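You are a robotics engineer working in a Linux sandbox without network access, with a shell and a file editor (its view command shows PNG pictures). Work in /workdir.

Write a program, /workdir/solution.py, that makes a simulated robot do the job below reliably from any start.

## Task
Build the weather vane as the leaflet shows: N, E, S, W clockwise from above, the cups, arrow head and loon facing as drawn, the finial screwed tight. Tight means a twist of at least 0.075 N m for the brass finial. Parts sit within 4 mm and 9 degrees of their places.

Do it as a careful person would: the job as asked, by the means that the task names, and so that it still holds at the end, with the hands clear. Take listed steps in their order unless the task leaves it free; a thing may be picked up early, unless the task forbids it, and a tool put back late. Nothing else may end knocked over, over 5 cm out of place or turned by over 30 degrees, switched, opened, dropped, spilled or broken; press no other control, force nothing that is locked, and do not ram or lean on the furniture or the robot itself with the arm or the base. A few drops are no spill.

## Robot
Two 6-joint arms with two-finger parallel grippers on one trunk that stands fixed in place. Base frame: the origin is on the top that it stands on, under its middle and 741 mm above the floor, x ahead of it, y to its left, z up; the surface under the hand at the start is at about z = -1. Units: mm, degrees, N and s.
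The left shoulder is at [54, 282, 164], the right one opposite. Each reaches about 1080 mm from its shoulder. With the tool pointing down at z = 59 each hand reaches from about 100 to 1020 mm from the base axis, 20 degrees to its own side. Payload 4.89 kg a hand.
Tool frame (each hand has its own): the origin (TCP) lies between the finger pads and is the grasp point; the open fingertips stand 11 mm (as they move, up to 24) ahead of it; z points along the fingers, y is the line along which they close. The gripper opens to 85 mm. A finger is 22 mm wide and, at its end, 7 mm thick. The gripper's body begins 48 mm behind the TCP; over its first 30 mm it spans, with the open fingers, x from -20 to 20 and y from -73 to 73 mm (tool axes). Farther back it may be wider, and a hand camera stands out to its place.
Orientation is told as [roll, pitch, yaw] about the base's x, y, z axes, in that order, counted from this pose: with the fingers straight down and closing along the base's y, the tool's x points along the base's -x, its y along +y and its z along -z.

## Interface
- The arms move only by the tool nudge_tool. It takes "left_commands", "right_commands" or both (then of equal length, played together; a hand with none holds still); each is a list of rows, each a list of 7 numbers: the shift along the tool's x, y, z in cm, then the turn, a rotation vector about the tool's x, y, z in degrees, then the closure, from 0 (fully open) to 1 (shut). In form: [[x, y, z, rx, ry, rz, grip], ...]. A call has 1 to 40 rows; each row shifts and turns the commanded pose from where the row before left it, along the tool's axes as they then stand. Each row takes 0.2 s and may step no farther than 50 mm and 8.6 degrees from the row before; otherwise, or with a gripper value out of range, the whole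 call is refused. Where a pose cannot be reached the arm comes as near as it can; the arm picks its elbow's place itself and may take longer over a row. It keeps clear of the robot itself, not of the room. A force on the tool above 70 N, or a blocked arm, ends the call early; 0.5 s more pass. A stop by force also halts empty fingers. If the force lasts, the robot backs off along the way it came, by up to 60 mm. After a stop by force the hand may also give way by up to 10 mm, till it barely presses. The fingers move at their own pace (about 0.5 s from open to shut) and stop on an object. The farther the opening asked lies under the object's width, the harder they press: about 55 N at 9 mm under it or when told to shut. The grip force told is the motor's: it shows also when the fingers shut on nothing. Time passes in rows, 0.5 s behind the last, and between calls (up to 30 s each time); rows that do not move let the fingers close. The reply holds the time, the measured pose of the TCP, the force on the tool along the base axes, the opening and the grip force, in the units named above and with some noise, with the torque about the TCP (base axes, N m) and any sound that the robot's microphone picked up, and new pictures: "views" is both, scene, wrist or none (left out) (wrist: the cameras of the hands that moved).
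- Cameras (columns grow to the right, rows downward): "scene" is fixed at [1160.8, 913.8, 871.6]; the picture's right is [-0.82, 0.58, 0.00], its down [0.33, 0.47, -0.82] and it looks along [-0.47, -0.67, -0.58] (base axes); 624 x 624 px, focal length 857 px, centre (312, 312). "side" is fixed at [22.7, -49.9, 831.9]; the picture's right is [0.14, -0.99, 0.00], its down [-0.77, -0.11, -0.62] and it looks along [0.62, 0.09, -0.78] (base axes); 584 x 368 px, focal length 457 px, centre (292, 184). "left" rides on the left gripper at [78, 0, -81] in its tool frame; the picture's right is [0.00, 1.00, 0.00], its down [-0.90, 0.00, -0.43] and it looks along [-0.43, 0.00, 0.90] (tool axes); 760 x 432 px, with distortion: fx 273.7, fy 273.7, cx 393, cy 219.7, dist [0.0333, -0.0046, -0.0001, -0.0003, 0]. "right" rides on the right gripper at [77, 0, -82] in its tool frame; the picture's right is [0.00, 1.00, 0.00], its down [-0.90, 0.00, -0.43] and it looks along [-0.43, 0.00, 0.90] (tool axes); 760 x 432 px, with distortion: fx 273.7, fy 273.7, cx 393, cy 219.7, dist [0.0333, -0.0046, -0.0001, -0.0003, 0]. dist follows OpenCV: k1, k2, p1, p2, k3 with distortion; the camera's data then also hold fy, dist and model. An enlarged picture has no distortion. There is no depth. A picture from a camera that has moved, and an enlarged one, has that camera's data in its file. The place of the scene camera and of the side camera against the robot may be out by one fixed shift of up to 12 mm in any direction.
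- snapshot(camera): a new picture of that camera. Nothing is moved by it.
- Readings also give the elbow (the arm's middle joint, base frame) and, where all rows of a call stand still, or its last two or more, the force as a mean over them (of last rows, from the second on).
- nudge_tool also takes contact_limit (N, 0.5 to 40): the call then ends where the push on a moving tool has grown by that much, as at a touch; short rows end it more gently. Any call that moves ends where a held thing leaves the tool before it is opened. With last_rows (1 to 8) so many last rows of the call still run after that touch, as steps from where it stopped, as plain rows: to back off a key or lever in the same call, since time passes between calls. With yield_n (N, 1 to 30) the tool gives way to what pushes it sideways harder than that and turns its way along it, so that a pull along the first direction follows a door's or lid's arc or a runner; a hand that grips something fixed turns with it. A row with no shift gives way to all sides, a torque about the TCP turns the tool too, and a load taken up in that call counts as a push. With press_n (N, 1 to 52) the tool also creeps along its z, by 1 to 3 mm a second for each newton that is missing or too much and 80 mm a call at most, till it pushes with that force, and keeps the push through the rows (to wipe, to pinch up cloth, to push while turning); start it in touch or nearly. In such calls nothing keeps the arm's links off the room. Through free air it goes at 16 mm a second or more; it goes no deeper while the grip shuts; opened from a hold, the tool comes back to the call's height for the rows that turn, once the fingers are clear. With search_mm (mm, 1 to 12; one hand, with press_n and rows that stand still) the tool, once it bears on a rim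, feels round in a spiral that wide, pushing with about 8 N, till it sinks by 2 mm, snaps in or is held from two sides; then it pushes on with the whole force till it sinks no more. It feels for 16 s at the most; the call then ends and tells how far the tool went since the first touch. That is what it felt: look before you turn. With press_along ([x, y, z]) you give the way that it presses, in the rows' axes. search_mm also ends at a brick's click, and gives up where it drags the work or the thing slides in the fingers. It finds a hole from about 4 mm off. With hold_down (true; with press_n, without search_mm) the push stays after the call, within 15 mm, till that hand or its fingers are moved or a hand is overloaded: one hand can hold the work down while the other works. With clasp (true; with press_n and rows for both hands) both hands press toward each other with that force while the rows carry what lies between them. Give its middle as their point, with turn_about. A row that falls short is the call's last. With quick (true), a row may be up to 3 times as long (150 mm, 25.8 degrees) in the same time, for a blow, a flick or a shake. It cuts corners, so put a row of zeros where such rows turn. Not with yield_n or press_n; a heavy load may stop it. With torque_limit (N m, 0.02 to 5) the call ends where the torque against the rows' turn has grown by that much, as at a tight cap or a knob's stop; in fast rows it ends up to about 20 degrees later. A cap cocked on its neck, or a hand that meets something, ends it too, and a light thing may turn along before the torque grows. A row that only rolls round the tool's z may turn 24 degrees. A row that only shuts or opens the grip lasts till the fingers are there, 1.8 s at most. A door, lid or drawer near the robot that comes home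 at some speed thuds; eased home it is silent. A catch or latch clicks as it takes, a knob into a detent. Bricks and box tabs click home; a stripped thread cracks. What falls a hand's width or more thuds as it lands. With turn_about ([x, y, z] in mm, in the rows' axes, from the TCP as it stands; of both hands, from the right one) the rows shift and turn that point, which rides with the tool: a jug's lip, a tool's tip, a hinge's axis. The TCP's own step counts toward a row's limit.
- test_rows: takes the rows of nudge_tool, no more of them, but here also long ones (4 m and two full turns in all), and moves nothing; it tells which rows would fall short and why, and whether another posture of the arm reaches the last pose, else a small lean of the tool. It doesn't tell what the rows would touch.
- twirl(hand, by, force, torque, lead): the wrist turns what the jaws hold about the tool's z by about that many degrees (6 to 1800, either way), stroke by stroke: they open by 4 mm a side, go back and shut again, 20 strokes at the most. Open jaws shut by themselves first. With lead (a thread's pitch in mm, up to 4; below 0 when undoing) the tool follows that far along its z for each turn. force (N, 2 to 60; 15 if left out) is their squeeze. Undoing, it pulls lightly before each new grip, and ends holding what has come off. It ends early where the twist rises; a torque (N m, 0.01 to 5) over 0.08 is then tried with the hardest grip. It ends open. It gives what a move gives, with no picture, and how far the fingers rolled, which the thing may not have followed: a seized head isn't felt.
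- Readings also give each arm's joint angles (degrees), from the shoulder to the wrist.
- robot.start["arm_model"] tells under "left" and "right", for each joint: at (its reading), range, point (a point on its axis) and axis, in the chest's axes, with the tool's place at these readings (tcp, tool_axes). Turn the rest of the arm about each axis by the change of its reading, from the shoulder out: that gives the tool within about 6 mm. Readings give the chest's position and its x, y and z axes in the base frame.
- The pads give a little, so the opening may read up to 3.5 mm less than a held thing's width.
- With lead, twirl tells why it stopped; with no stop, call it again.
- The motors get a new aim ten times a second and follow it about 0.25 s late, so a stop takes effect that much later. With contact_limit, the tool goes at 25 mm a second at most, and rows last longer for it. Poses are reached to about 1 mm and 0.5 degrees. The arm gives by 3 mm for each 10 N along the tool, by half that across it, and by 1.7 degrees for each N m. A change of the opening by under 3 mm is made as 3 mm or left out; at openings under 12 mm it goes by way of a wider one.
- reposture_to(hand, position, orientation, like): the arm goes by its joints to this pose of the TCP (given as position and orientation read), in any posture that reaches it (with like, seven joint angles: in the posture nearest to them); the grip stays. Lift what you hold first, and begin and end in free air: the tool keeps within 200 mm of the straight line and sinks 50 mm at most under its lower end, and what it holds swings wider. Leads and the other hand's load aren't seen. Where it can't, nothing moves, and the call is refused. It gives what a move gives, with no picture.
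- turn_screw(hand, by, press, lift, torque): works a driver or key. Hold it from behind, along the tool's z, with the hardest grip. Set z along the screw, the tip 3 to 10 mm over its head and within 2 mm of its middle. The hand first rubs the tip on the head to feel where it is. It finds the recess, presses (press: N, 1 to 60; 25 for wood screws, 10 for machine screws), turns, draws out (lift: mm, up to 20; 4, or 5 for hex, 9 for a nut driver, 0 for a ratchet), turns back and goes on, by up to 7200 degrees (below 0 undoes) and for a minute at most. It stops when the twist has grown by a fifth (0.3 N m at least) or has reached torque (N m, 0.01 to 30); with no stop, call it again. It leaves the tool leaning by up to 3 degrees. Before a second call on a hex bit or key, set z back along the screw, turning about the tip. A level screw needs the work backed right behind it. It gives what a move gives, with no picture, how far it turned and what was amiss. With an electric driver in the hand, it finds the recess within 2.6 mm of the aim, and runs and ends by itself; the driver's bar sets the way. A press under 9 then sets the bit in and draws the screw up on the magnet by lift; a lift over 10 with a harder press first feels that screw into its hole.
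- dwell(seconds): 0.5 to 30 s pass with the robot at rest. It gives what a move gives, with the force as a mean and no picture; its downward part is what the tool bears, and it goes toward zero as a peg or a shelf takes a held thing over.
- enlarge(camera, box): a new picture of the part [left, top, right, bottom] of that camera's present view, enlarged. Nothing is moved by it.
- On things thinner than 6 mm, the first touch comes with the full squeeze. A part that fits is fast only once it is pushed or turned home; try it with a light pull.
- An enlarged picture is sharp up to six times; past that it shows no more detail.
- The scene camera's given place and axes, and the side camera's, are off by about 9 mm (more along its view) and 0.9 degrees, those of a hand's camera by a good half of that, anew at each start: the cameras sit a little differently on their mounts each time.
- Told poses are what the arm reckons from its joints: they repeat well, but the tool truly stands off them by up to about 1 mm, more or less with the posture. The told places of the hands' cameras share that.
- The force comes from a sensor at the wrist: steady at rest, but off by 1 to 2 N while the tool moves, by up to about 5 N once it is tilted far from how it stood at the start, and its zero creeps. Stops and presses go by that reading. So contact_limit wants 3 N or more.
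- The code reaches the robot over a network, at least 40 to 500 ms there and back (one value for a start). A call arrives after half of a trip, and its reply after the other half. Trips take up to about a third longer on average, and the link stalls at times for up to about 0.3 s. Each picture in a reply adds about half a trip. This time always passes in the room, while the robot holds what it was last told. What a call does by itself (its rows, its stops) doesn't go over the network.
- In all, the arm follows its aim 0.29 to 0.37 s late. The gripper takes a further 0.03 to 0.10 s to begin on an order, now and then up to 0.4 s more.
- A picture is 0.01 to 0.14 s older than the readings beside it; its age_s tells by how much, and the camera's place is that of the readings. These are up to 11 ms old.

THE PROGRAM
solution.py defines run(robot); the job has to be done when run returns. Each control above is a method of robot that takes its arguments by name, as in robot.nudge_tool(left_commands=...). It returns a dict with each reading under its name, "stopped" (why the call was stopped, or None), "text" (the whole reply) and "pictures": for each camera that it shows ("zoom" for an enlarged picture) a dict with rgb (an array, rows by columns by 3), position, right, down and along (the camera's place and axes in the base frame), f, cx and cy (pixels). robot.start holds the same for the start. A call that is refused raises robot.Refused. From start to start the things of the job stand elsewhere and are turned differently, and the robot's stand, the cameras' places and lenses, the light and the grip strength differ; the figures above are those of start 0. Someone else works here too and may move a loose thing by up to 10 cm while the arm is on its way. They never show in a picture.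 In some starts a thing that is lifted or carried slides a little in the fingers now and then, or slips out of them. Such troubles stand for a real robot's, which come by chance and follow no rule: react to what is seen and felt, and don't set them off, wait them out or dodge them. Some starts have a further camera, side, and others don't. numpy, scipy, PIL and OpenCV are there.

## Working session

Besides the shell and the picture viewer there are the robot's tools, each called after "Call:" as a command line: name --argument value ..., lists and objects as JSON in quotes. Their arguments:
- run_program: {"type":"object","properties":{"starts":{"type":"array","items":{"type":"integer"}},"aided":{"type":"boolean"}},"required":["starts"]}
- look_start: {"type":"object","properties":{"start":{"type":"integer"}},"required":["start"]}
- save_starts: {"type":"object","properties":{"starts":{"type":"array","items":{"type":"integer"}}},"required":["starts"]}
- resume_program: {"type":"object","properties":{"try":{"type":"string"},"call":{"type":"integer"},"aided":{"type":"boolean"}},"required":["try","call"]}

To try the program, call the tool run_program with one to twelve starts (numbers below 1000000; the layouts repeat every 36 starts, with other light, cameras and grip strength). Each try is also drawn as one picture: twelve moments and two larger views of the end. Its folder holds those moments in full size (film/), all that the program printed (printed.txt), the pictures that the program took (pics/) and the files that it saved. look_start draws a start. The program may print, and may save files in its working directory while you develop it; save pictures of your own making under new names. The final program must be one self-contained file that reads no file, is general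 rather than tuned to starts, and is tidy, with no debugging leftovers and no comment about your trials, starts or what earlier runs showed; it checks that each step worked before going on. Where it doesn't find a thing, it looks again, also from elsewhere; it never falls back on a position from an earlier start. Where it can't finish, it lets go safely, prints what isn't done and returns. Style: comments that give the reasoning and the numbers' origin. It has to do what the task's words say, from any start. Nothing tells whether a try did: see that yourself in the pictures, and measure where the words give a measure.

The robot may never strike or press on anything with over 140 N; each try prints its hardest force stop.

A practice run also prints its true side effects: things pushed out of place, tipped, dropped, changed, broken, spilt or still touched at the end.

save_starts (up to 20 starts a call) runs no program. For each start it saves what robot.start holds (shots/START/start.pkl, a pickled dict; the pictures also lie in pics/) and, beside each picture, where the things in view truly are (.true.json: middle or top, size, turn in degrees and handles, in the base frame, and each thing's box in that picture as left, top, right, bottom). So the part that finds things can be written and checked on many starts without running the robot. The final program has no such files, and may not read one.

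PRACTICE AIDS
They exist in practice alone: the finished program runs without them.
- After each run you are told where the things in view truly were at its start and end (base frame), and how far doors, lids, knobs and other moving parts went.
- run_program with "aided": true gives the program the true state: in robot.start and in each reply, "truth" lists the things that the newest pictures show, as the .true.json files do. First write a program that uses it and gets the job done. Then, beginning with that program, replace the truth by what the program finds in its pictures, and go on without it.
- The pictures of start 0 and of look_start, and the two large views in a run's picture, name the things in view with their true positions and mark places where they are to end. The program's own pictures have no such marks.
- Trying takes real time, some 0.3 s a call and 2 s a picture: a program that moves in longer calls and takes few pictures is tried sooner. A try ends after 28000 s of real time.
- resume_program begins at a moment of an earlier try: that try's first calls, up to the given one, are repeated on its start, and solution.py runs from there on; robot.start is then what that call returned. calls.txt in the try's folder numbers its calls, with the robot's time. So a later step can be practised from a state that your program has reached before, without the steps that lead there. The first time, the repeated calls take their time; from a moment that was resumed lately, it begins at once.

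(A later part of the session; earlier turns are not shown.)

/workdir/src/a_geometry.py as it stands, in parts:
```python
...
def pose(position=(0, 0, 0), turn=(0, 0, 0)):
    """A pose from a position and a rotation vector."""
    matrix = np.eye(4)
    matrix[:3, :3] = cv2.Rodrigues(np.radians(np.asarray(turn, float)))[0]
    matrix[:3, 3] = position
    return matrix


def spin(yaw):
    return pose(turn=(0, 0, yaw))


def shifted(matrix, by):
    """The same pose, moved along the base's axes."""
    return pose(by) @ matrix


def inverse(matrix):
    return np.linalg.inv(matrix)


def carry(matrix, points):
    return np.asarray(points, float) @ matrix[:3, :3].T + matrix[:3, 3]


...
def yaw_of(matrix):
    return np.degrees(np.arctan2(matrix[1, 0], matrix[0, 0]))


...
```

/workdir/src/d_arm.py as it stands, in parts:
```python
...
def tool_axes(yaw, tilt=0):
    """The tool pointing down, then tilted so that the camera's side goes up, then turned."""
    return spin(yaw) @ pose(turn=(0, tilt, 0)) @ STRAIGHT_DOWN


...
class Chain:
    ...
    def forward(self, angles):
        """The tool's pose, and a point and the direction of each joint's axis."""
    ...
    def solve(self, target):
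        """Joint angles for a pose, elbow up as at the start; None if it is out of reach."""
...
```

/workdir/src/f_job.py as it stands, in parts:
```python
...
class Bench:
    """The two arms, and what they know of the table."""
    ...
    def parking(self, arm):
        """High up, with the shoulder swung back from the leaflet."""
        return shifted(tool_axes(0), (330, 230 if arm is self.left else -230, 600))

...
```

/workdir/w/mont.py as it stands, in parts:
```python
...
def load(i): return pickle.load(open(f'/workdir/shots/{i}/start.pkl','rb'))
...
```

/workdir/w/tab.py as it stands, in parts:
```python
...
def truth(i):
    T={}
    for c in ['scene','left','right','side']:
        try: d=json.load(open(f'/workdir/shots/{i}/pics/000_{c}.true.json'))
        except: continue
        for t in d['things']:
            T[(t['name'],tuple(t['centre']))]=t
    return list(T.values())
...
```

```bash
cd /workdir && cat src/d_arm.py
```

```text
# ------------------------------------------------------------------------------------------------
# The arms
# ------------------------------------------------------------------------------------------------

STRAIGHT_DOWN = np.diag([-1.0, 1.0, -1.0, 1.0])  # the tool's axes at the orientation [0, 0, 0]
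FULL_GAP = 85.0


class Mishap(Exception):
    """A step didn't go as planned."""


def tool_axes(yaw, tilt=0):
    """The tool pointing down, then tilted so that the camera's side goes up, then turned."""
    return spin(yaw) @ pose(turn=(0, tilt, 0)) @ STRAIGHT_DOWN


def between(a, b, share):
    turn = pose(turn=share * turn_of(inverse(a) @ b))
    return shifted(a @ turn, share * (b - a)[:3, 3])


def distance(a, b):
    """From one pose to another: (mm, degrees)."""
    return np.linalg.norm((b - a)[:3, 3]), np.linalg.norm(turn_of(inverse(a) @ b))


def fingertip(gap):
    """How far the tips stand ahead of the TCP: the pads swing on links of 57 mm (11 to 24 mm)."""
    return np.sqrt(57.15 ** 2 - (gap / 2 - 5.2) ** 2) - 32.8


@lru_cache(None)
def fingers_shape(gap):
    """Pads, links and palm in the tool's frame, as measured in the other hand's pictures."""
    half, tip = gap / 2, fingertip(gap)
    links = [(half + 2, tip - 33), (half + 14, tip - 33), (half + 28, tip - 45), (half / 2 + 52, -62),
             (half / 4 + 61, -88), (8, -76)]
    finger = [box(22, (half, half + 7), (tip - 37.5, tip)),
              box(16, (half + 7, half + 13.5), (tip - 42, tip - 5)),
              np.array([(x, y, z) for x in (-20, 20) for y, z in links])]
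    return Shape([*finger, *(solid * (1, -1, 1) for solid in finger), box(40, 46, (-78, -48))], step=20)


@lru_cache(None)
def body_shape():
    """The palm, the motor's housing, the plug's box and the camera on its bracket."""
    return Shape([box(40, 46, (-78, -48)), box(44, 86, (-90, -78)),
                  turned((30, -80), (39, -98), (44, -190), sides=12), box((-57, -30), 32, (-120, -81)),
                  plate([(87, -81), (97, -104), (74, -116), (38, -130), (38, -112), (64, -91)], 27)], step=20)


@lru_cache(None)
def hand_shape(gap):
    return Shape(fingers_shape(gap).solids + body_shape().solids[1:], step=20)


class Chain:
    """The arm's kinematics, from the model that the robot tells."""

    def __init__(self, model, chest):
        self.joints = np.flatnonzero(np.linalg.norm(model["axis"], axis=1))
        self.at, self.range, self.axes, self.points = (
            np.array(model[key], float)[self.joints] for key in ("at", "range", "axis", "point"))
        self.points += chest
        self.tool = pose(np.add(model["tcp"], chest))
        self.tool[:3, :3] = Rotation.from_matrix(np.transpose(model["tool_axes"])).as_matrix()

    def forward(self, angles):
        """The tool's pose, and a point and the direction of each joint's axis."""
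        moved, points, axes = np.eye(4), [], []
        for point, axis, angle in zip(self.points, self.axes, angles - self.at):
            points.append(carry(moved, point))
            axes.append(moved[:3, :3] @ axis)
            moved = moved @ pose(point, axis * angle) @ pose(-point)
        return moved @ self.tool, np.array(points), np.array(axes)

    def solve(self, target):
        """Joint angles for a pose, elbow up as at the start; None if it is out of reach."""
        angles = self.at.copy()
        for _ in range(30):
            now, points, axes = self.forward(angles)
            # The last joint only rolls the tool, so the other five place it first.
            miss = np.r_[(target - now)[:3, 3], 250 * np.cross(now[:3, 2], target[:3, 2])]
            if np.linalg.norm(miss) < 0.5:
                angles[5] = wrap(angles[5] + yaw_of(inverse(now) @ target) * np.sign(axes[5] @ now[:3, 2]))
                inside = (angles > self.range[:, 0] + 6) & (angles < self.range[:, 1] - 6)
                return angles if inside.all() else None
            swing = axes - np.outer(axes @ now[:3, 2], now[:3, 2])
            slopes = np.hstack([np.cross(axes, now[:3, 3] - points), 250 * swing])[:5].T
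            step = np.degrees(np.linalg.lstsq(slopes, miss, rcond=None)[0])
            angles[:5] += step * min(1, 25 / np.abs(step).max())
        return None

    def limbs(self, angles):
        """Balls that fill the arm from shoulder to wrist, as rows of (x, y, z, radius)."""
        tool, (base, shoulder, elbow, wrist, knuckle, _), _ = self.forward(angles)
        aside = unit((shoulder - base) * (1, 1, 0))  # the upper arm stands off to this side
        links = [(shoulder - 100 * aside, shoulder + 20 * aside, 62), (shoulder, elbow + 131 * aside, 52),
                 (elbow, elbow + 131 * aside, 62), (elbow, wrist, 45), (wrist, knuckle, 60),
                 (knuckle, carry(tool, (0, 0, -242)), 60), (*carry(tool, [(0, 0, -242), (0, 0, -150)]), 48)]
        return np.vstack([np.linspace((*a, radius), (*b, radius), 2 + int(np.linalg.norm(b - a) / 30))
                          for a, b, radius in links])


class Arm:
    """One arm with its gripper and camera."""

    def __init__(self, robot, side):
        self.robot, self.side = robot, side
        self.chain = Chain(robot.start["arm_model"][side], robot.start["chest position"])
        self.lens = robot.start["pictures"][side]
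        self.read(robot.start)
        self.mount = inverse(self.tool) @ camera_pose(self.lens)
        self.mounting_error = np.eye(4)
        self.opening = FULL_GAP

    def read(self, reply):
        self.tool = pose(reply[f"{self.side}_position"])
        self.tool[:3, :3] = Rotation.from_euler("xyz", reply[f"{self.side}_orientation"], True).as_matrix()
        self.tool = self.tool @ STRAIGHT_DOWN
        self.gap = reply[f"{self.side}_finger_gap"]
        self.force = np.array(reply[f"{self.side}_ft_force"])
        self.angles = np.array(reply[f"{self.side}_joint angles"])[self.chain.joints]
        return reply

    def send(self, steps, **options):
        """Play steps, each a pose in the tool's frame as it then stands. Tells why it stopped."""
        rows = [[*map(float, np.r_[step[:3, 3] / 10, turn_of(step)]), 1 - self.opening / FULL_GAP]
                for step in steps]
        for first in range(0, len(rows), 40):
            commands = {f"{self.side}_commands": rows[first:first + 40]}
            stopped = self.read(self.robot.nudge_tool(**commands, **options))["stopped"]
            if stopped:
                return stopped
        return None

    def follow(self, path, speed=200, **options):
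        """Move straight from pose to pose, at up to `speed` mm/s and 40 degrees/s."""
        poses = [self.tool]
        for goal in path:
            start = poses[-1]
            mm, degrees = distance(start, goal)
            count = max(int(np.ceil(max(mm / (0.2 * speed), degrees / 8))), 1)
            # Fast legs begin and end with a half step, so that the arm doesn't cut the corners.
            shares = (np.arange(count) + 0.5) / count if speed > 50 and count > 1 else np.arange(1, count) / count
            poses += [between(start, goal, share) for share in shares] + [goal]
        return self.send([inverse(a) @ b for a, b in zip(poses, poses[1:])], **options)

    def go(self, *path, speed=200, **options):
        stopped = self.follow(path, speed, **options)
        if stopped:
            raise Mishap(f"the {self.side} arm was stopped: {stopped}")
        if distance(self.tool, path[-1])[0] > 8:
            raise Mishap(f"the {self.side} arm fell short")

    def settle(self, goal):
        """Steps add up in the arm's aim, so repeating the remaining miss overcomes joint friction."""
        for _ in range(4):
            mm, degrees = distance(self.tool, goal)
            if mm < 0.4 and degrees < 0.35:
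                return
            self.go(between(self.tool, goal, 0.8))

    def open_to(self, opening):
        self.opening = float(np.clip(opening, 0, FULL_GAP))
        self.send([np.eye(4)])

    def look(self, points, margin=8):
        """An enlarged view that holds these points, and `margin` mm round them."""
        local = carry(inverse(self.tool @ self.mount @ self.mounting_error), points)
        flat = local[:, :2] / np.maximum(local[:, 2:], 20)
        square_radius = np.minimum((flat ** 2).sum(1, keepdims=True), 3)
        flat *= 1 + self.lens["dist"][0] * square_radius + self.lens["dist"][1] * square_radius ** 2
        pixels = flat * self.lens["f"] + (self.lens["cx"], self.lens["cy"])
        size = np.array(self.lens["rgb"].shape[1::-1])
        extent = np.ptp(pixels, axis=0) + 2 * margin * self.lens["f"] / max(local[:, 2].min(), 60)
        extent = size * np.clip((extent / size).max(), 1 / 6, 1)  # sharp up to six times
        corner = np.clip((pixels.min(0) + pixels.max(0) - extent) / 2, 0, size - extent)
        reply = self.robot.enlarge(camera=self.side, box=[int(v) for v in (*corner, *(corner + extent))])
        return View(reply["pictures"]["zoom"], self.mounting_error)

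    def viewpoint(self, point, yaw, lean, away, tilt=0):
        """The tool pose whose camera is `away` mm from the point, `lean` degrees off its vertical."""
        axes = tool_axes(yaw, tilt)
        eye = point + carry(spin(yaw) @ pose(turn=(0, -lean, 0)), (0, 0, away))
        return shifted(axes, eye - carry(axes, self.mount[:3, 3]))
```

```bash
cd /workdir && cat src/e_world.py && cat src/f_job.py
```

```text
# ------------------------------------------------------------------------------------------------
# Keeping clear
# ------------------------------------------------------------------------------------------------

class Room:
    """What one arm has to keep clear of: the things, the board and the other arm."""

    def __init__(self, arm, other, things, level):
        self.arm, self.level = arm, level
        self.cloud = np.vstack([carry(thing.place, thing.shape.skin) for thing in things])
        self.tree = cKDTree(self.cloud)
        self.other = np.vstack([other.chain.limbs(other.angles), (*carry(other.tool, (20, 0, -60)), 90)])

    def round_shape(self, shape, place):
        """The gap (up to 20 mm) between a placed shape and its surroundings."""
        near = self.tree.query_ball_point(carry(place, shape.middle), shape.radius + 20)
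        local = carry(inverse(place), self.cloud[near])
        local = local[((local > shape.corners.min(0) - 20) & (local < shape.corners.max(0) + 20)).all(1)]
        return min(-shape.depth(local).max(initial=-20), carry(place, shape.corners)[:, 2].min() - self.level)

    def round_arm(self, tool):
        """The gap (up to 40 mm) round the arm's links; far below zero where the arm doesn't reach."""
        angles = self.arm.chain.solve(tool)
        if angles is None:
            return -100.0
        limbs = self.arm.chain.limbs(angles)
        centres, radii = limbs[:, :3], limbs[:, 3]
        to_things = self.tree.query(centres, distance_upper_bound=105)[0]
        # The robot itself holds its arms a hand's width apart, and would fall short there.
        to_other = (cdist(centres, self.other[:, :3]) - self.other[:, 3] - 30).min(1)
        return min(40, (np.min([to_things, to_other, centres[:, 2] - self.level], axis=0) - radii).min())

    def clearance(self, tool, gap, load=None):
        """The least gap round arm, hand and load; a load is (shape, its pose in the tool's frame)."""
        gaps = [self.round_arm(tool), self.round_shape(hand_shape(round(gap)), tool)]
        return min(gaps + ([self.round_shape(load[0], tool @ load[1])] if load else []))

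    def turning_points(self, a, b):
        """The poses from a to b such that the wrist rolls the way that its joint allows."""
        ends = [self.arm.chain.solve(tool) for tool in (a, b)]
        if any(angles is None for angles in ends) or np.abs(ends[1] - ends[0]).max() < 100:
            return [b]
        path = [self.arm.chain.forward(ends[0] + share * (ends[1] - ends[0]))[0] for share in (1 / 3, 2 / 3)]
        for tool, share in zip(path, (1 / 3, 2 / 3)):
            tool[:3, 3] = (a + share * (b - a))[:3, 3]
        return path + [b]

    def route(self, goal, gap, load=None):
        """The lowest way to the goal that keeps 15 mm clear, or as much as its ends have."""
        start = self.arm.tool
        ends = [min(self.clearance(tool, gap, load), 15) - 1.5 for tool in (start, goal)]

        def is_clear(path):
            for a, b in zip([start] + path, path):
                mm, degrees = distance(a, b)
                for share in np.linspace(0, 1, 2 + int(mm / 15 + degrees / 5))[1:]:
                    tool = between(a, b, share)
                    needed = min(13.5, *(end + 0.1 * distance(tool, pose_)[0]
                                         for end, pose_ in zip(ends, (start, goal))))
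                    if self.clearance(tool, gap, load) < needed:
                        return False
            return True

        def over(tool, share, height):
            tool = tool.copy()
            tool[:3, 3] = *(start + share * (goal - start))[:2, 3], height
            return tool

        direct = self.turning_points(start, goal)
        if is_clear(direct):
            return direct
        lowest = max(start[2, 3], goal[2, 3])
        for height in np.arange(lowest, max(lowest, 400) + 60, 25):
            ways = [self.turning_points(start, over(goal, 0.7, height)) + [goal],
                    [over(start, 0.3, height)] + self.turning_points(over(start, 0.3, height), goal),
                    [over(start, 0, height)] + self.turning_points(over(start, 0, height), over(goal, 1, height))
                    + [goal]]
            for path in ways:
                if is_clear(path):
                    return path
        raise Mishap(f"the {self.arm.side} arm has no clear way")


# ------------------------------------------------------------------------------------------------
# Choosing a grasp
# ------------------------------------------------------------------------------------------------

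PLAY = 6.0  # the pads open by this much on each side of a part
STEEPEST = 60  # tilted further, the gripper's body would lie on the board
# Where a pinch may lie on the pad, as (mm from the pad's lower side, mm from its tip)
PAD_SPOTS = [(11, 13), (11, 9), (11, 6.5), (7, 6.5), (11, 4.5), (7, 4.5), (4, 4.5), (11, 3), (4, 3)]


@dataclass
class Plan:
    arm: Arm
    grasp: np.ndarray  # the tool's pose in the part's frame
    centre: np.ndarray  # the pinch in the tool's frame
    width: float
    pick: np.ndarray  # the part's pose now and at its place, out of their lookalikes
    put: np.ndarray


def tilt_of(tool):
    return angle_between(tool[:3, 2], -UP)


def grasps(part, target):
    """All the ways to pinch a part, as (tool pose in its frame, pinch, width), the soundest first."""
    found = []
    for (centre, way, width), sign, angle in product(part.pinches, (1, -1), range(0, 360, 5)):
        along = -UP if abs(way[2]) < 0.5 else X_AXIS
        axes = np.eye(4)
        axes[:3, :3] = np.column_stack([np.cross(sign * way, along), sign * way, along])
        axes = axes @ pose(turn=(0, angle, 0))
        tools = [place @ axes for place in (part.place, target)]
        if max(map(tilt_of, tools)) > STEEPEST + 0.5:
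            continue
        # An upright hand is best; a tilted one should have its camera on top, out of harm's way.
        cost = sum(tilt_of(tool) / 60 + 0.7 * (tool[2, 0] < -0.1) for tool in tools)
        for side, bite in PAD_SPOTS:
            pinch = np.array([(side - 11) * np.sign(tools[0][2, 0]), 0, fingertip(width) - bite])
            found.append((cost + 8 / side + 8 / bite, pose(centre) @ axes @ pose(-pinch), pinch, width))
    return [grasp[1:] for grasp in sorted(found, key=lambda grasp: grasp[0])]


def roomiest(room, places, grasp, width, rise):
    """Of these poses of a part, the one where the hand comes down best: (merit, pose), or None."""
    options = []
    for place in places:
        tool = place @ grasp
        hand = hand_shape(round(width + 2 * PLAY))
        gap = room.round_shape(hand, tool)
        if gap < 1:
            continue
        # The body needs more room than the pads: it is measured less well and it swings wider.
        body = room.round_shape(body_shape(), tool)
        above = [shifted(tool, (0, 0, z)) for z in np.linspace(0, rise, 5)]
        if body < 5 or min(room.round_arm(above[0]), room.round_arm(above[-1])) < 0:
            continue
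        if min(room.round_shape(hand, tool) for tool in above[1:]) < 1:
            continue
        angles = room.arm.chain.solve(tool)
        strain = (np.abs(angles - room.arm.chain.range.mean(1)) / np.ptp(room.arm.chain.range, axis=1))
        height = room.arm.chain.forward(angles)[1][3:, 2].min()
        options.append((min(gap, 6) / 3 + body / 10 + min(height, 250) / 100 - 4 * (strain ** 2).sum(), place))
    return max(options, key=lambda option: option[0], default=None)


def choose_grasp(rooms, part, target, rise):
    """The soundest grasp that one of the arms can make both where the part is and where it goes."""
    for grasp, pinch, width in grasps(part, target):
        itself = carry(inverse(grasp), part.shape.skin)
        if hand_shape(round(width + 2.5)).depth(itself).max() > -0.4:
            continue
        plans = []
        for room in rooms:
            pick = roomiest(room, part.lookalikes(part.place), grasp, width, 60)
            put = pick and roomiest(room, part.lookalikes(target), grasp, width, rise)
            if put:
                plans.append((pick[0] + put[0], Plan(room.arm, grasp, pinch, width, pick[1], put[1])))
        if plans:
            return max(plans, key=lambda plan: plan[0])[1]
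    return None


# ------------------------------------------------------------------------------------------------
# Finding things
# ------------------------------------------------------------------------------------------------

SURE = 0.65  # right poses agree with the picture by 0.75 or more, wrong ones by under 0.55
ON_LEVEL = (3, 3, 0.1, 0.02, 0.02, 6)  # how a thing that stands on the board may be off
BOARD = 5.0  # the board's thickness


def grid(frame, x, y, step):
    """Points in a frame's level plane; x and y are (from, to)."""
    return carry(frame, [(a, b, 0) for a in np.arange(*x, step) for b in np.arange(*y, step)])


def placed(things):
    return [(thing.shape, thing.place) for thing in things]


class Bench:
    """The two arms, and what they know of the table."""

    def __init__(self, robot):
        self.robot = robot
        self.arms = self.right, self.left = Arm(robot, "right"), Arm(robot, "left")
        self.scale = 0.96  # the middle of the kit's range, till the foot is measured
        self.foot = Thing("foot", Shape(foot_solids(), scale=self.scale, step=2))
        self.leaflet = Thing("leaflet", Shape(leaflet_solids(), scale=self.scale, step=6))
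        self.board = None  # the foot's pose as first seen, which gives the board's level and sides
        self.parts = []

    def things(self, without=()):
        stands = [part.stand for part in self.parts if part.stand]
        return [thing for thing in (self.foot, self.leaflet, *self.parts, *stands)
                if thing.place is not None and thing not in without]

    def other(self, arm):
        return self.left if arm is self.right else self.right

    def room(self, arm, without=()):
        return Room(arm, self.other(arm), self.things(without), self.board[2, 3])

    def screens(self, arm, thing, place=None):
        """What may hide a thing from this arm's camera: the fingers and the things near the ray."""
        eye = (arm.tool @ arm.mount)[:3, 3]
        ray = np.linspace(eye, carry(thing.place if place is None else place, thing.shape.middle), 30)
        near = [other for other in self.things([thing])
                if cdist(ray, [carry(other.place, other.shape.middle)]).min()
                < other.shape.radius + thing.shape.radius]
        return placed(near) + [(fingers_shape(round(arm.gap)), arm.tool)]

    def parking(self, arm):
        """High up, with the shoulder swung back from the leaflet."""
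        return shifted(tool_axes(0), (330, 230 if arm is self.left else -230, 600))

    def park(self, arm):
        if distance(arm.tool, self.parking(arm))[0] > 10:
            arm.go(*self.room(arm).route(self.parking(arm), arm.gap), speed=240)

    def travel(self, arm, goal, without=(), load=None):
        self.park(self.other(arm))
        arm.go(*self.room(arm, without).route(goal, max(arm.gap, arm.opening), load), speed=150 if load else 240)

    def travel_to_any(self, goals):
        """Bring an arm to the first of these (arm, pose) pairs that has room, and tell which arm."""
        for arm, goal in goals:
            self.park(self.other(arm))
            if self.room(arm).clearance(goal, arm.gap) >= 12:
                self.travel(arm, goal)
                return arm
        raise Mishap("there is no room to look from")

    def find_foot(self):
        """Look over the table from high up, where nothing on it can be in the way."""
        for arm in self.arms:
            arm.go(shifted(arm.tool, (0, 0, 450 - arm.tool[2, 3])), self.parking(arm), speed=240)
        arm, shape = self.right, self.foot.shape
        for x, y in ((500, 0), (500, -200), (650, 0), (650, -200)):
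            area = pose((x, y, 4))
            arm.go(arm.viewpoint(area[:3, 3], 0, 15, 500), speed=240)
            for east in (0, 250, -250):
                view = arm.look(grid(area, (-170, 171), (east - 260, east + 261), 20))
                spots = grid(area, (-130, 130), (east - 220, east + 220), 4)
                for _, place in candidates(view, shape, turns_of(shape, np.eye(4), 4, 4), spots, tolerance=4):
                    place, _ = refine([view], shape, place, (8, 8, 8, 0.5, 0.5, 6), reaches=(6, 4, 3, 2))
                    close = arm.look(carry(place, shape.corners))
                    # The camera isn't calibrated yet, so this fit is left free to tilt and rise.
                    if refine([close], shape, place, (9, 9, 25, 1.5, 1.5, 3),
                              reaches=(6, 4, 3, 2, 1, 0.5))[1] > SURE:
                        # Of the plate's four sides, the one towards the robot and the leaflet is north.
                        self.board = self.foot.place = pose(place[:3, 3]) @ spin(90 + wrap(yaw_of(place) - 90, 90))
                        return
        raise Mishap("the foot is not to be seen")

    def find_leaflet(self):
        """Look back at the leaflet from over the foot, with the fingers out of the picture's way."""
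        arm, shape = self.right, self.leaflet.shape
        table = shifted(self.board, (0, 0, -BOARD))
        views = []
        for y, yaw in ((-40, -5), (-160, -25), (60, 10)):
            self.travel(arm, shifted(tool_axes(yaw, 62), (500, y, 400)))
            views.append(arm.look(carry(table, box(700, (150, 420), (0, 290)))))
            turns = [spin(yaw_of(table) + turn) for turn in range(-24, 25, 2)]
            found = candidates(views[-1], shape, turns, grid(table, (-280, 280), (130, 330), 6), tolerance=8, most=6)
            fits = [refine(views, shape, place, (15, 15, 8, 1.5, 1, 3), reaches=(15, 10, 6, 4, 2))
                    for _, place in found]
            print("leaflet", [(round(s, 2), p[:3, 3].round().tolist()) for p, s in fits])  # dev
            place, score = max(fits, key=lambda fit: fit[1])
            if len(views) > 1 and score > 0.5:
                self.leaflet.place = place
                break  # dev
        return views

    def calibrate(self, arm):
        """See the bare foot from five sides: only the camera's true mounting fits all the views.

        The first arm to do so also measures the foot's place and the kit's size.
        """
        first = arm is self.right
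        outline = carry(self.foot.place, self.foot.shape.corners)
        middle = carry(self.foot.place, (0, 0, 100))
        shape, sights = Shape(foot_solids(), step=2), []
        for yaw, lean, tilt in ((0, 10, 0), (90, 25, 0), (120, 45, -25), (-60, 25, 0), (-90, 8, 50)):
            self.travel_to_any((arm, arm.viewpoint(middle, (yaw + turn) * (1 if first else -1), lean, away, tilt))
                               for away in (330, 400) for turn in (0, 25, -25, 50, -50))
            view = arm.look(outline, margin=12)

            def poses(numbers, view=view):
                place = pose(numbers[:3]) @ spin(numbers[3]) @ np.diag([*[numbers[4]] * 3, 1])
                return place, view.told @ pose(numbers[5:8], numbers[8:])

            sights.append((view, shape, [(fingers_shape(round(arm.gap)), arm.tool)], poses))
        start = [*self.foot.place[:3, 3], yaw_of(self.foot.place), self.scale, *[0] * 6]
        spread = [*((10, 10, 10, 2, 0.04) if first else (0.3, 0.3, 0.3, 0.2, 0.001)), 6, 6, 6, 0.6, 0.6, 0.6]
        numbers = adjust(sights, start, spread, (12, 10, 8, 6, 4, 3, 2, 1.5, 1, 0.7, 0.5))
        scores = []
        for view, _, screens, poses in sights:
            place, view.camera = poses(numbers)
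            scores.append(agreement(view, shape, place, screens))
        print("cal", np.round(scores, 2), numbers.round(3).tolist())  # dev
        if np.mean(scores) < SURE:
            raise Mishap(f"the {arm.side} camera's views of the foot don't agree")
        arm.mounting_error = pose(numbers[5:8], numbers[8:])
        if first:
            self.scale = numbers[4]
            self.board = pose(numbers[:3]) @ spin(numbers[3])
            self.foot = Thing("foot", Shape(foot_solids(), scale=self.scale, step=2), self.board)

    def run(self):
        self.find_foot()
        views = self.find_leaflet()
        self.calibrate(self.right)
        import pickle  # dev
        for v in views: v.camera = v.told @ self.right.mounting_error  # dev
        pickle.dump(([v.__dict__ for v in views], self.board, self.scale), open("leaf.pkl", "wb"))  # dev
        self.park(self.right)


def run(robot):
    Bench(robot).run()
```

View /workdir/start0/pics/000_scene.png

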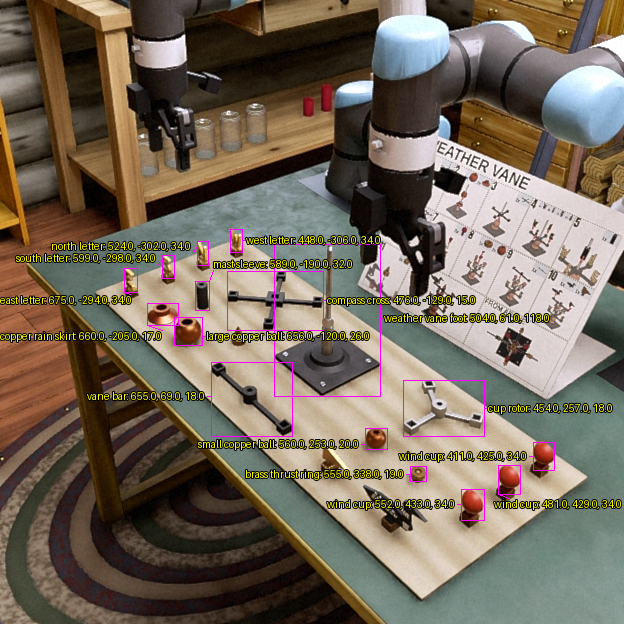

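View /workdir/w/leaflet.png

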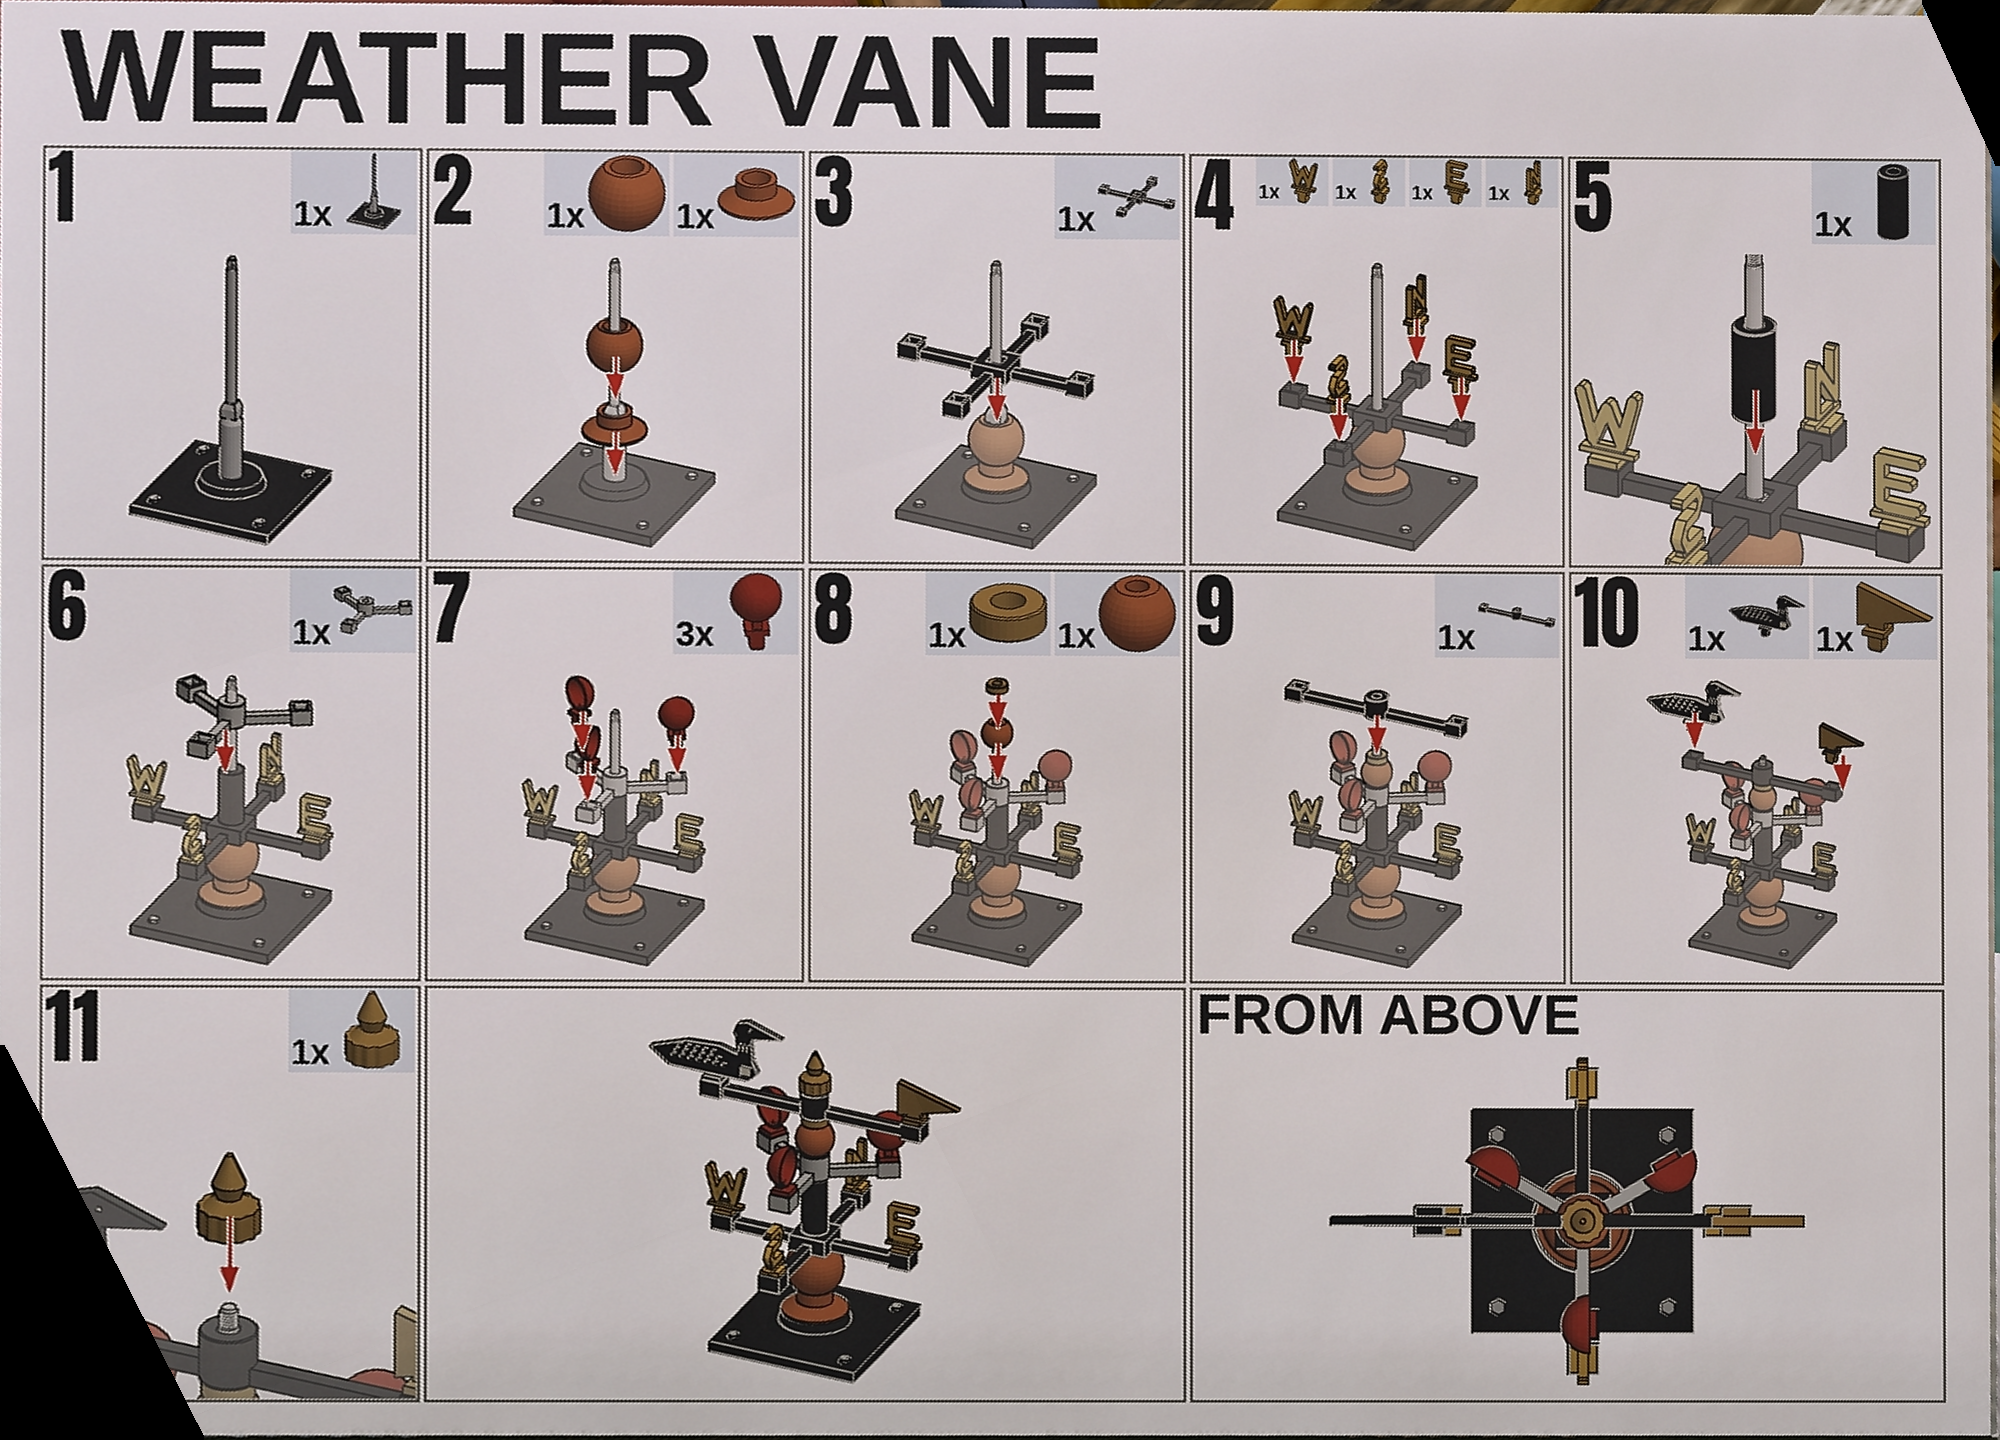

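```bash
cd /workdir && cat w/dev.py w/tab.py w/sv.py w/lf2.py; ls runs runs/010*; ls shots/0 shots/0/pics; cat runs/010_start7/printed.txt | cut -c1-400
```

```text
import sys, pickle, glob
sys.path.insert(0,'/workdir/w')
for f in ['a_geometry','b_parts','c_vision','d_arm','e_world','f_job']:
    try: src=open(f'/workdir/src/{f}.py').read()
    except FileNotFoundError: continue
    exec(compile(src,f,'exec'))
from orth import orth, ld, sheet
np.set_printoptions(precision=2,suppress=True,linewidth=200)
def draw(view,items,k=1,crop=False,name=''):
    im=cv2.resize(view.rgb[:,:,::-1],None,fx=k,fy=k,interpolation=cv2.INTER_CUBIC); im=(255*(im/255.)**0.75).astype('u1')
    allp=[]
    for it in items:
        o=Outline(view,it[0],it[1],it[2] if len(it)>2 else (),most=3000)
        for p in o.pixels: cv2.circle(im,tuple(int(v) for v in np.round(((p+.5)*k-.5)*8)),8,(0,255,0),-1,cv2.LINE_AA,3)
        allp.append(o.pixels)
    if crop:
        p=np.vstack(allp)*k
        if len(p):
            lo=np.maximum(p.min(0)-20,0).astype(int); hi=(p.max(0)+20).astype(int); im=im[lo[1]:hi[1],lo[0]:hi[0]].copy()
    cv2.putText(im,name,(3,14),0,.5,(255,0,255),2)
    return im
def fixed(pic,D):
    c=camera_pose(pic)@D; p=dict(pic); p.update(position=c[:3,3],right=c[:3,0],down=c[:3,1],along=c[:3,2]); return p
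import json, numpy as np, collections
def truth(i):
    T={}
    for c in ['scene','left','right','side']:
        try: d=json.load(open(f'/workdir/shots/{i}/pics/000_{c}.true.json'))
        except: continue
        for t in d['things']:
            T[(t['name'],tuple(t['centre']))]=t
    return list(T.values())
if __name__=='__main__':
    R=collections.defaultdict(list)
    for i in range(36):
        T=truth(i)
        f=[t for t in T if t['name']=='weather vane foot'][0]
        print(i,len(T),f['centre'],f['size'],f['yaw'],f['foot_top_z'], ''.join(t['name'][0] for t in sorted([t for t in T if 'letter' in t['name']],key=lambda t:t['centre'][0])))
        a=np.radians(f['yaw']-90); Rm=np.array([[np.cos(a),np.sin(a)],[-np.sin(a),np.cos(a)]])
        for t in T:
            p=Rm@(np.array(t['centre'][:2])-f['centre'][:2])
            R[t['name']].append([*p,(t['yaw']-f['yaw']+180)%360-180,*t['size'],t['foot_top_z'][0]-f['foot_top_z'][0],t['foot_top_z'][1]-f['foot_top_z'][0],t['tilt']])
    np.set_printoptions(precision=1,suppress=True,linewidth=200)
    for k,v in R.items():
        v=np.array(v); print(k,len(v)); print('  min',v.min(0)); print('  max',v.max(0))
    print(set(k for i in range(36) for t in truth(i) for k in t))
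from lf2 import *
from tab import truth
import time
for i in [int(a) for a in sys.argv[1:]]:
    vs,F,s=pickle.load(open(f'../runs/008_start{i}/survey.pkl','rb')); vs=[(mk(v),sp) for v,sp in vs]
    s+=0.006; F=shifted(F,[0,0,-1]); vs=[(v,sp-[0,0,1]) for v,sp in vs]
    t=time.time(); seen=set()
    for d in designs():
        if d.name in seen: continue
        seen.add(d.name)
        p=Part(d,s); rests=turns_of(p.shape,p.laid_out,p.fold)
        c=[(sc,pl,v) for v,sp in vs for sc,pl in candidates(v,p.shape,rests,sp,most=3)]
        c.sort(key=lambda x:-x[0]); out=[]
        for sc,pl,v in c[:7]:
            scr=[(p.stand.shape,pl@inverse(p.laid_out))] if p.stand else []
            q,a=refine([v],p.shape,pl,ON_LEVEL,scr,reaches=(3,2,1,.6))
            L=inverse(F)@q; out.append('%.2f/%.2f(%d,%d,%d)'%(sc,a,L[0,3],L[1,3],yaw_of(L)))
        print(d.name.ljust(10),' '.join(out))
    print(time.time()-t)
sheet([v.rgb[:,:,::-1] for v,_ in vs],2,'o.png',1500)
from dims import *
def mk(d):
    v=View.__new__(View); v.__dict__.update(d); return v
def card(w,h,lean,t=3):
    a=np.radians(lean); 
    return [np.array([(x,l*np.sin(a)+d,l*np.cos(a)) for x in(-w/2,w/2) for l in (0,h) for d in (0,t)])],[]
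if __name__=='__main__':
  ims=[]
  for i in [7,0,12,21,32,6]:
    vs,F,s=pickle.load(open(f'../runs/009_start{i}/leaf.pkl','rb')); vs=[mk(v) for v in vs]
    sh=Shape(*card(420*s/.96,300*s/.96,30),step=6); F=F.copy(); F[2,3]=0
    best=[]
    for sc,p in candidates(vs[0],sh,[spin(yaw_of(F)+d) for d in range(-21,22,2)],grid(F,(-260,260),(150,300),6),8,4):
        p,a=refine(vs,sh,p,(15,15,2,3,.1,3),reaches=(15,10,6,4)); best.append((a,p))
    a,p=max(best,key=lambda x:x[0])
    print(i,s,a)
    sh,P,_=fitdims(card,dict(w=(420*s/.96,10),h=(300*s/.96,10),lean=(30,3)),[(vs,p,[10,10,2,.01,.01,2],())],reaches=(12,8,6,4,3,2,1),step=6)
    print('  ',carry(P[0],sh.corners)[[2,6,0,4]].round().tolist())
    if i in(7,12,32): ims+=[draw(v,[(sh,P[0])],1,False,str(i)) for v in vs[:3]]
  sheet(ims,3,'o.png',1900)
runs:
003_start2
004_start2
005_start18
006_start18
007_start18
008_start18
008_start2
008_start21
008_start7
009_start0
009_start12
009_start21
009_start32
009_start6
009_start7
010_start12
010_start17
010_start21
010_start7

runs/010_start12:
calls.txt
film
film.png
pics
printed.txt
solution.py

runs/010_start17:
calls.txt
film
film.png
pics
printed.txt
solution.py

runs/010_start21:
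calls.txt
film
film.png
leaf.pkl
pics
printed.txt
solution.py

runs/010_start7:
calls.txt
film
film.png
pics
printed.txt
solution.py
shots/0:
pics
start.pkl

shots/0/pics:
000_left.json
000_left.png
000_left.true.json
000_right.json
000_right.png
000_right.true.json
000_scene.json
000_scene.png
000_scene.true.json
000_side.json
000_side.png
000_side.true.json
leaflet [(np.float64(0.98), [285.0, 115.0, -2.0]), (np.float64(0.98), [285.0, 116.0, -2.0]), (np.float64(0.86), [281.0, 125.0, -4.0]), (np.float64(0.98), [285.0, 116.0, -2.0]), (np.float64(0.7), [295.0, 55.0, -0.0]), (np.float64(0.98), [285.0, 115.0, -2.0])]
leaflet [(np.float64(0.96), [284.0, 115.0, -2.0]), (np.float64(0.96), [284.0, 115.0, -2.0]), (np.float64(0.96), [284.0, 115.0, -2.0]), (np.float64(0.96), [284.0, 115.0, -2.0]), (np.float64(0.96), [284.0, 115.0, -2.0]), (np.float64(0.83), [281.0, 124.0, -4.0])]
Traceback (most recent call last):
  File "solution.py", line 1068, in run
    Bench(robot).run()
    ~~~~~~~~~~~~~~~~^^
  File "solution.py", line 1060, in run
    self.calibrate(self.right)
    ~~~~~~~~~~~~~~^^^^^^^^^^^^
  File "solution.py", line 1032, in calibrate
    self.travel_to_any((arm, arm.viewpoint(middle, (yaw + turn) * (1 if first else -1), lean, away, tilt))
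    ~~~~~~~~~~~~~~~~~~^^^^^^^^^^^^^^^^^^^^^^^^^^^^^^^^^^^^^^^^^^^^^^^^^^^^^^^^^^^^^^^^^^^^^^^^^^^^^^^^^^^^
  File "solution.py", line 979, in travel_to_any
    raise Mishap("there is no room to look from")
<run_path>.Mishap: there is no room to look from
```

```bash
cd /workdir/w && cat > fake.py <<'EOF'
from dev import *
class Fake:
    def __init__(s,i): s.start=pickle.load(open(f'/workdir/shots/{i}/start.pkl','rb'))
def setarm(arm,tool):
    arm.tool=tool; arm.angles=arm.chain.solve(tool); assert arm.angles is not None
EOF
cat > t1.py <<'EOF'
from fake import *
b=Bench(Fake(7))
for arm in b.arms:
    print(arm.side, arm.chain.range.T, arm.chain.at)
    for T in [arm.tool, b.parking(arm), shifted(tool_axes(-5,62),(500,-40,400))]:
        a=arm.chain.solve(T); 
        if a is None: print(None); continue
        print(a); print(arm.chain.forward(a)[1].round().tolist())
EOF
python3 t1.py; cat ../runs/010_start17/calls.txt | cut -c1-200 | tail -8; cat ../runs/010_start17/printed.txt | tail -5 | cut -c1-300
```

```text
right [[-170.  -95.    2.  -66. -170. -175.]
 [ 170.  112.  164.  273.  170.  175.]] [ 0.41 14.55 84.44 99.03 89.99  0.41]
[ 0.41 14.55 84.44 99.03 89.99  0.4 ]
[[60.0, -420.0, 164.0], [59.0, -282.0, 164.0], [167.0, -412.0, 576.0], [554.0, -410.0, 514.0], [553.0, -282.0, 514.0], [653.0, -282.0, 414.0]]
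[ 11.17 -12.16  60.17  48.01  90.    11.17]
[[60.0, -420.0, 164.0], [33.0, -285.0, 164.0], [-29.0, -430.0, 580.0], [256.0, -374.0, 842.0], [232.0, -249.0, 842.0], [330.0, -230.0, 742.0]]
[18.62 50.6  14.37  5.1  69.28 11.59]
[[60.0, -420.0, 164.0], [16.0, -289.0, 164.0], [369.0, -309.0, 434.0], [706.0, -195.0, 600.0], [665.0, -75.0, 600.0], [625.0, -51.0, 466.0]]
left [[-170.  -95.    2.  -66. -170. -175.]
 [ 170.  112.  164.  273.  170.  175.]] [  6.73 -17.02 112.88  95.85  90.     6.74]
[  6.73 -17.02 112.88  95.85  90.     6.72]
[[60.0, 420.0, 164.0], [44.0, 283.0, 164.0], [-64.0, 428.0, 571.0], [323.0, 382.0, 531.0], [308.0, 256.0, 531.0], [407.0, 244.0, 431.0]]
[ 11.19 -12.15  60.16  48.    90.    11.18]
[[60.0, 420.0, 164.0], [33.0, 285.0, 164.0], [-29.0, 430.0, 580.0], [257.0, 374.0, 842.0], [232.0, 249.0, 842.0], [330.0, 230.0, 742.0]]
None
1 3.3 s nudge_tool
2 6.9 s nudge_tool
3 9.6 s nudge_tool
4 10.1 s enlarge
5 10.8 s enlarge
6 13.9 s nudge_tool
    arm.go(*self.room(arm, without).route(goal, max(arm.gap, arm.opening), load), speed=150 if load else 240)
    ~~~~~~^^^^^^^^^^^^^^^^^^^^^^^^^^^^^^^^^^^^^^^^^^^^^^^^^^^^^^^^^^^^^^^^^^^^^^^^^^^^^^^^^^^^^^^^^^^^^^^^^^^
  File "solution.py", line 707, in go
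    raise Mishap(f"the {self.side} arm was stopped: {stopped}")
<run_path>.Mishap: the right arm was stopped: stopped in row 9 (right hand): the arm was blocked (upper arm on something outside); the commanded pose is now the measured one
```

View /workdir/runs/010_start17/film.png

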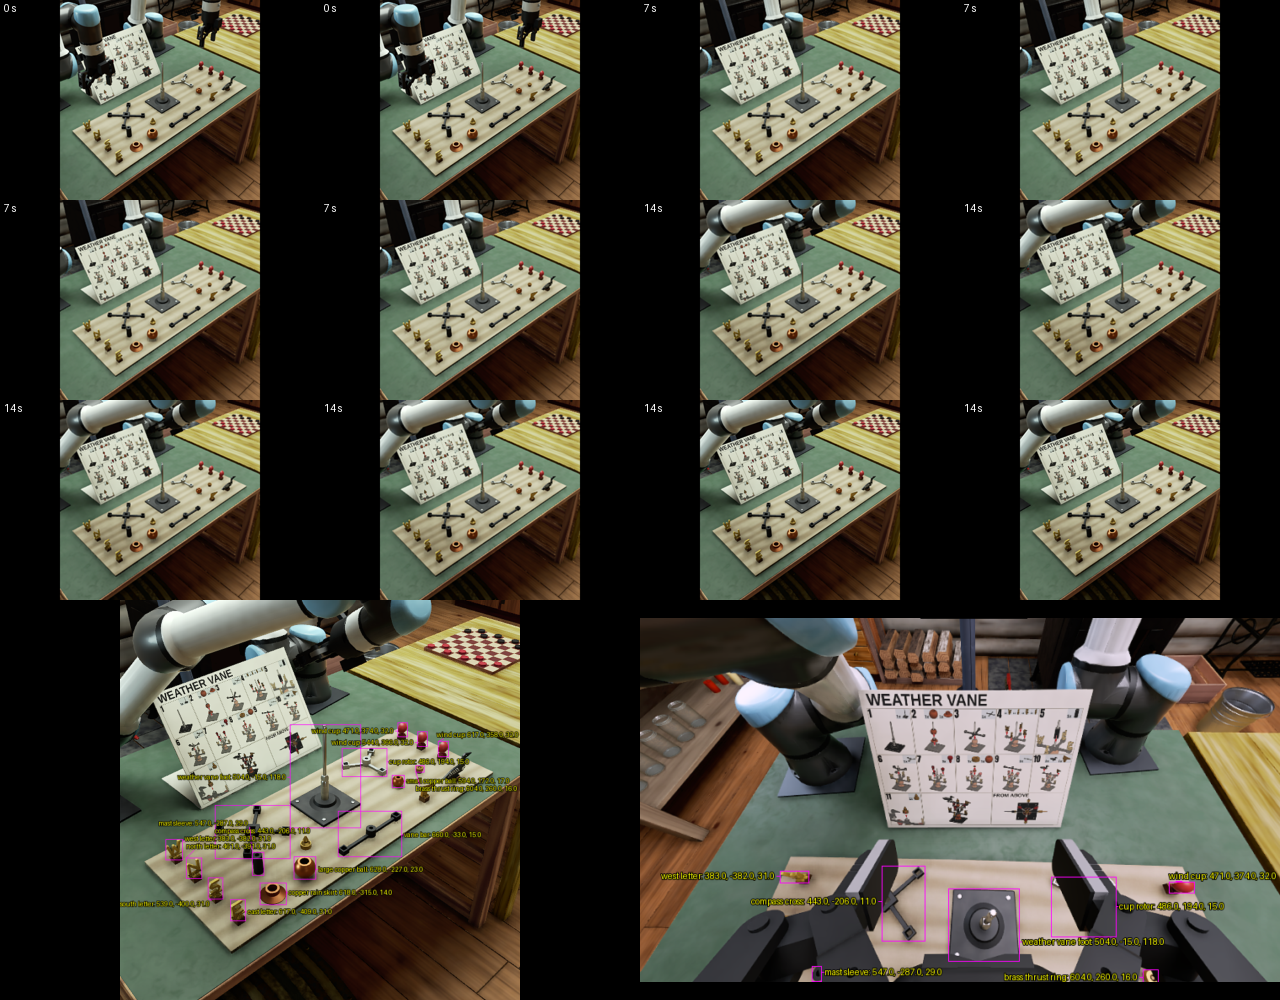

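```bash
cd /workdir/w && cat > t2.py <<'EOF'
from fake import *
from tab import truth
b=Bench(Fake(7))
# leaflet guess for all layouts from the foot: offset in the foot frame
F=[]
for i in range(36):
    f=[t for t in truth(i) if t['name']=='weather vane foot'][0]
    F.append(pose((*f['centre'][:2],f['foot_top_z'][0]))@spin(f['yaw']))
print(np.array([[*f[:3,3],yaw_of(f)] for f in F]).min(0),np.array([[*f[:3,3],yaw_of(f)] for f in F]).max(0))
for i,p in {7:(285,115),12:(282,118),21:(334,120),0:(295,111),32:(302,139),6:(301,123)}.items():
    print(i,carry(inverse(F[i]),(*p,0)),F[i][:3,3],yaw_of(F[i]))
EOF
python3 t2.py; cat ../runs/010_start21/printed.txt | cut -c1-300; python3 - <<'EOF'
import json
d=json.load(open('/workdir/shots/17/pics/000_scene.true.json')); print(d.keys()); print(d['things'][0])
EOF
```

```text
[ 445. -131.   -1.   76.] [531. 151.   9. 102.]
7 [ 12.89 192.07  -7.  ] [476. 139.   7.] 101.0
12 [ 35.09 193.94  -5.  ] [479. 124.   5.] 102.0
21 [132.75 176.57  -7.  ] [482. -44.   7.] 79.0
0 [ 60.87 206.1   -8.  ] [504.  61.   8.] 93.0
32 [ 97.57 210.32  -6.  ] [505.  27.   6.] 86.0
6 [ 34.94 183.93  -9.  ] [488. 114.   9.] 98.0
leaflet [(np.float64(0.9), [334.0, 120.0, 7.0]), (np.float64(0.9), [334.0, 120.0, 7.0]), (np.float64(0.66), [328.0, 85.0, 7.0]), (np.float64(0.64), [314.0, 10.0, 7.0]), (np.float64(0.67), [349.0, 210.0, 6.0]), (np.float64(0.67), [319.0, 35.0, 7.0])]
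leaflet [(np.float64(0.92), [335.0, 119.0, 7.0]), (np.float64(0.92), [335.0, 119.0, 7.0]), (np.float64(0.92), [335.0, 119.0, 7.0]), (np.float64(0.92), [335.0, 119.0, 7.0]), (np.float64(0.65), [351.0, 209.0, 8.0]), (np.float64(0.92), [335.0, 119.0, 7.0])]
cal [0.88 0.89 0.87 0.86 0.87] [481.893, -43.432, 7.856, 78.695, 0.953, -5.216, -1.335, 2.111, -0.043, -0.07, 0.207]
dict_keys(['time_s', 'things'])
{'name': 'weather vane foot', 'centre': [504.0, -15.0, 118.0], 'size': [128.0, 128.0, 229.0], 'yaw': 84.0, 'tilt': 0, 'foot_top_z': [4.0, 233.0], 'box': [265, 194, 375, 355]}
```

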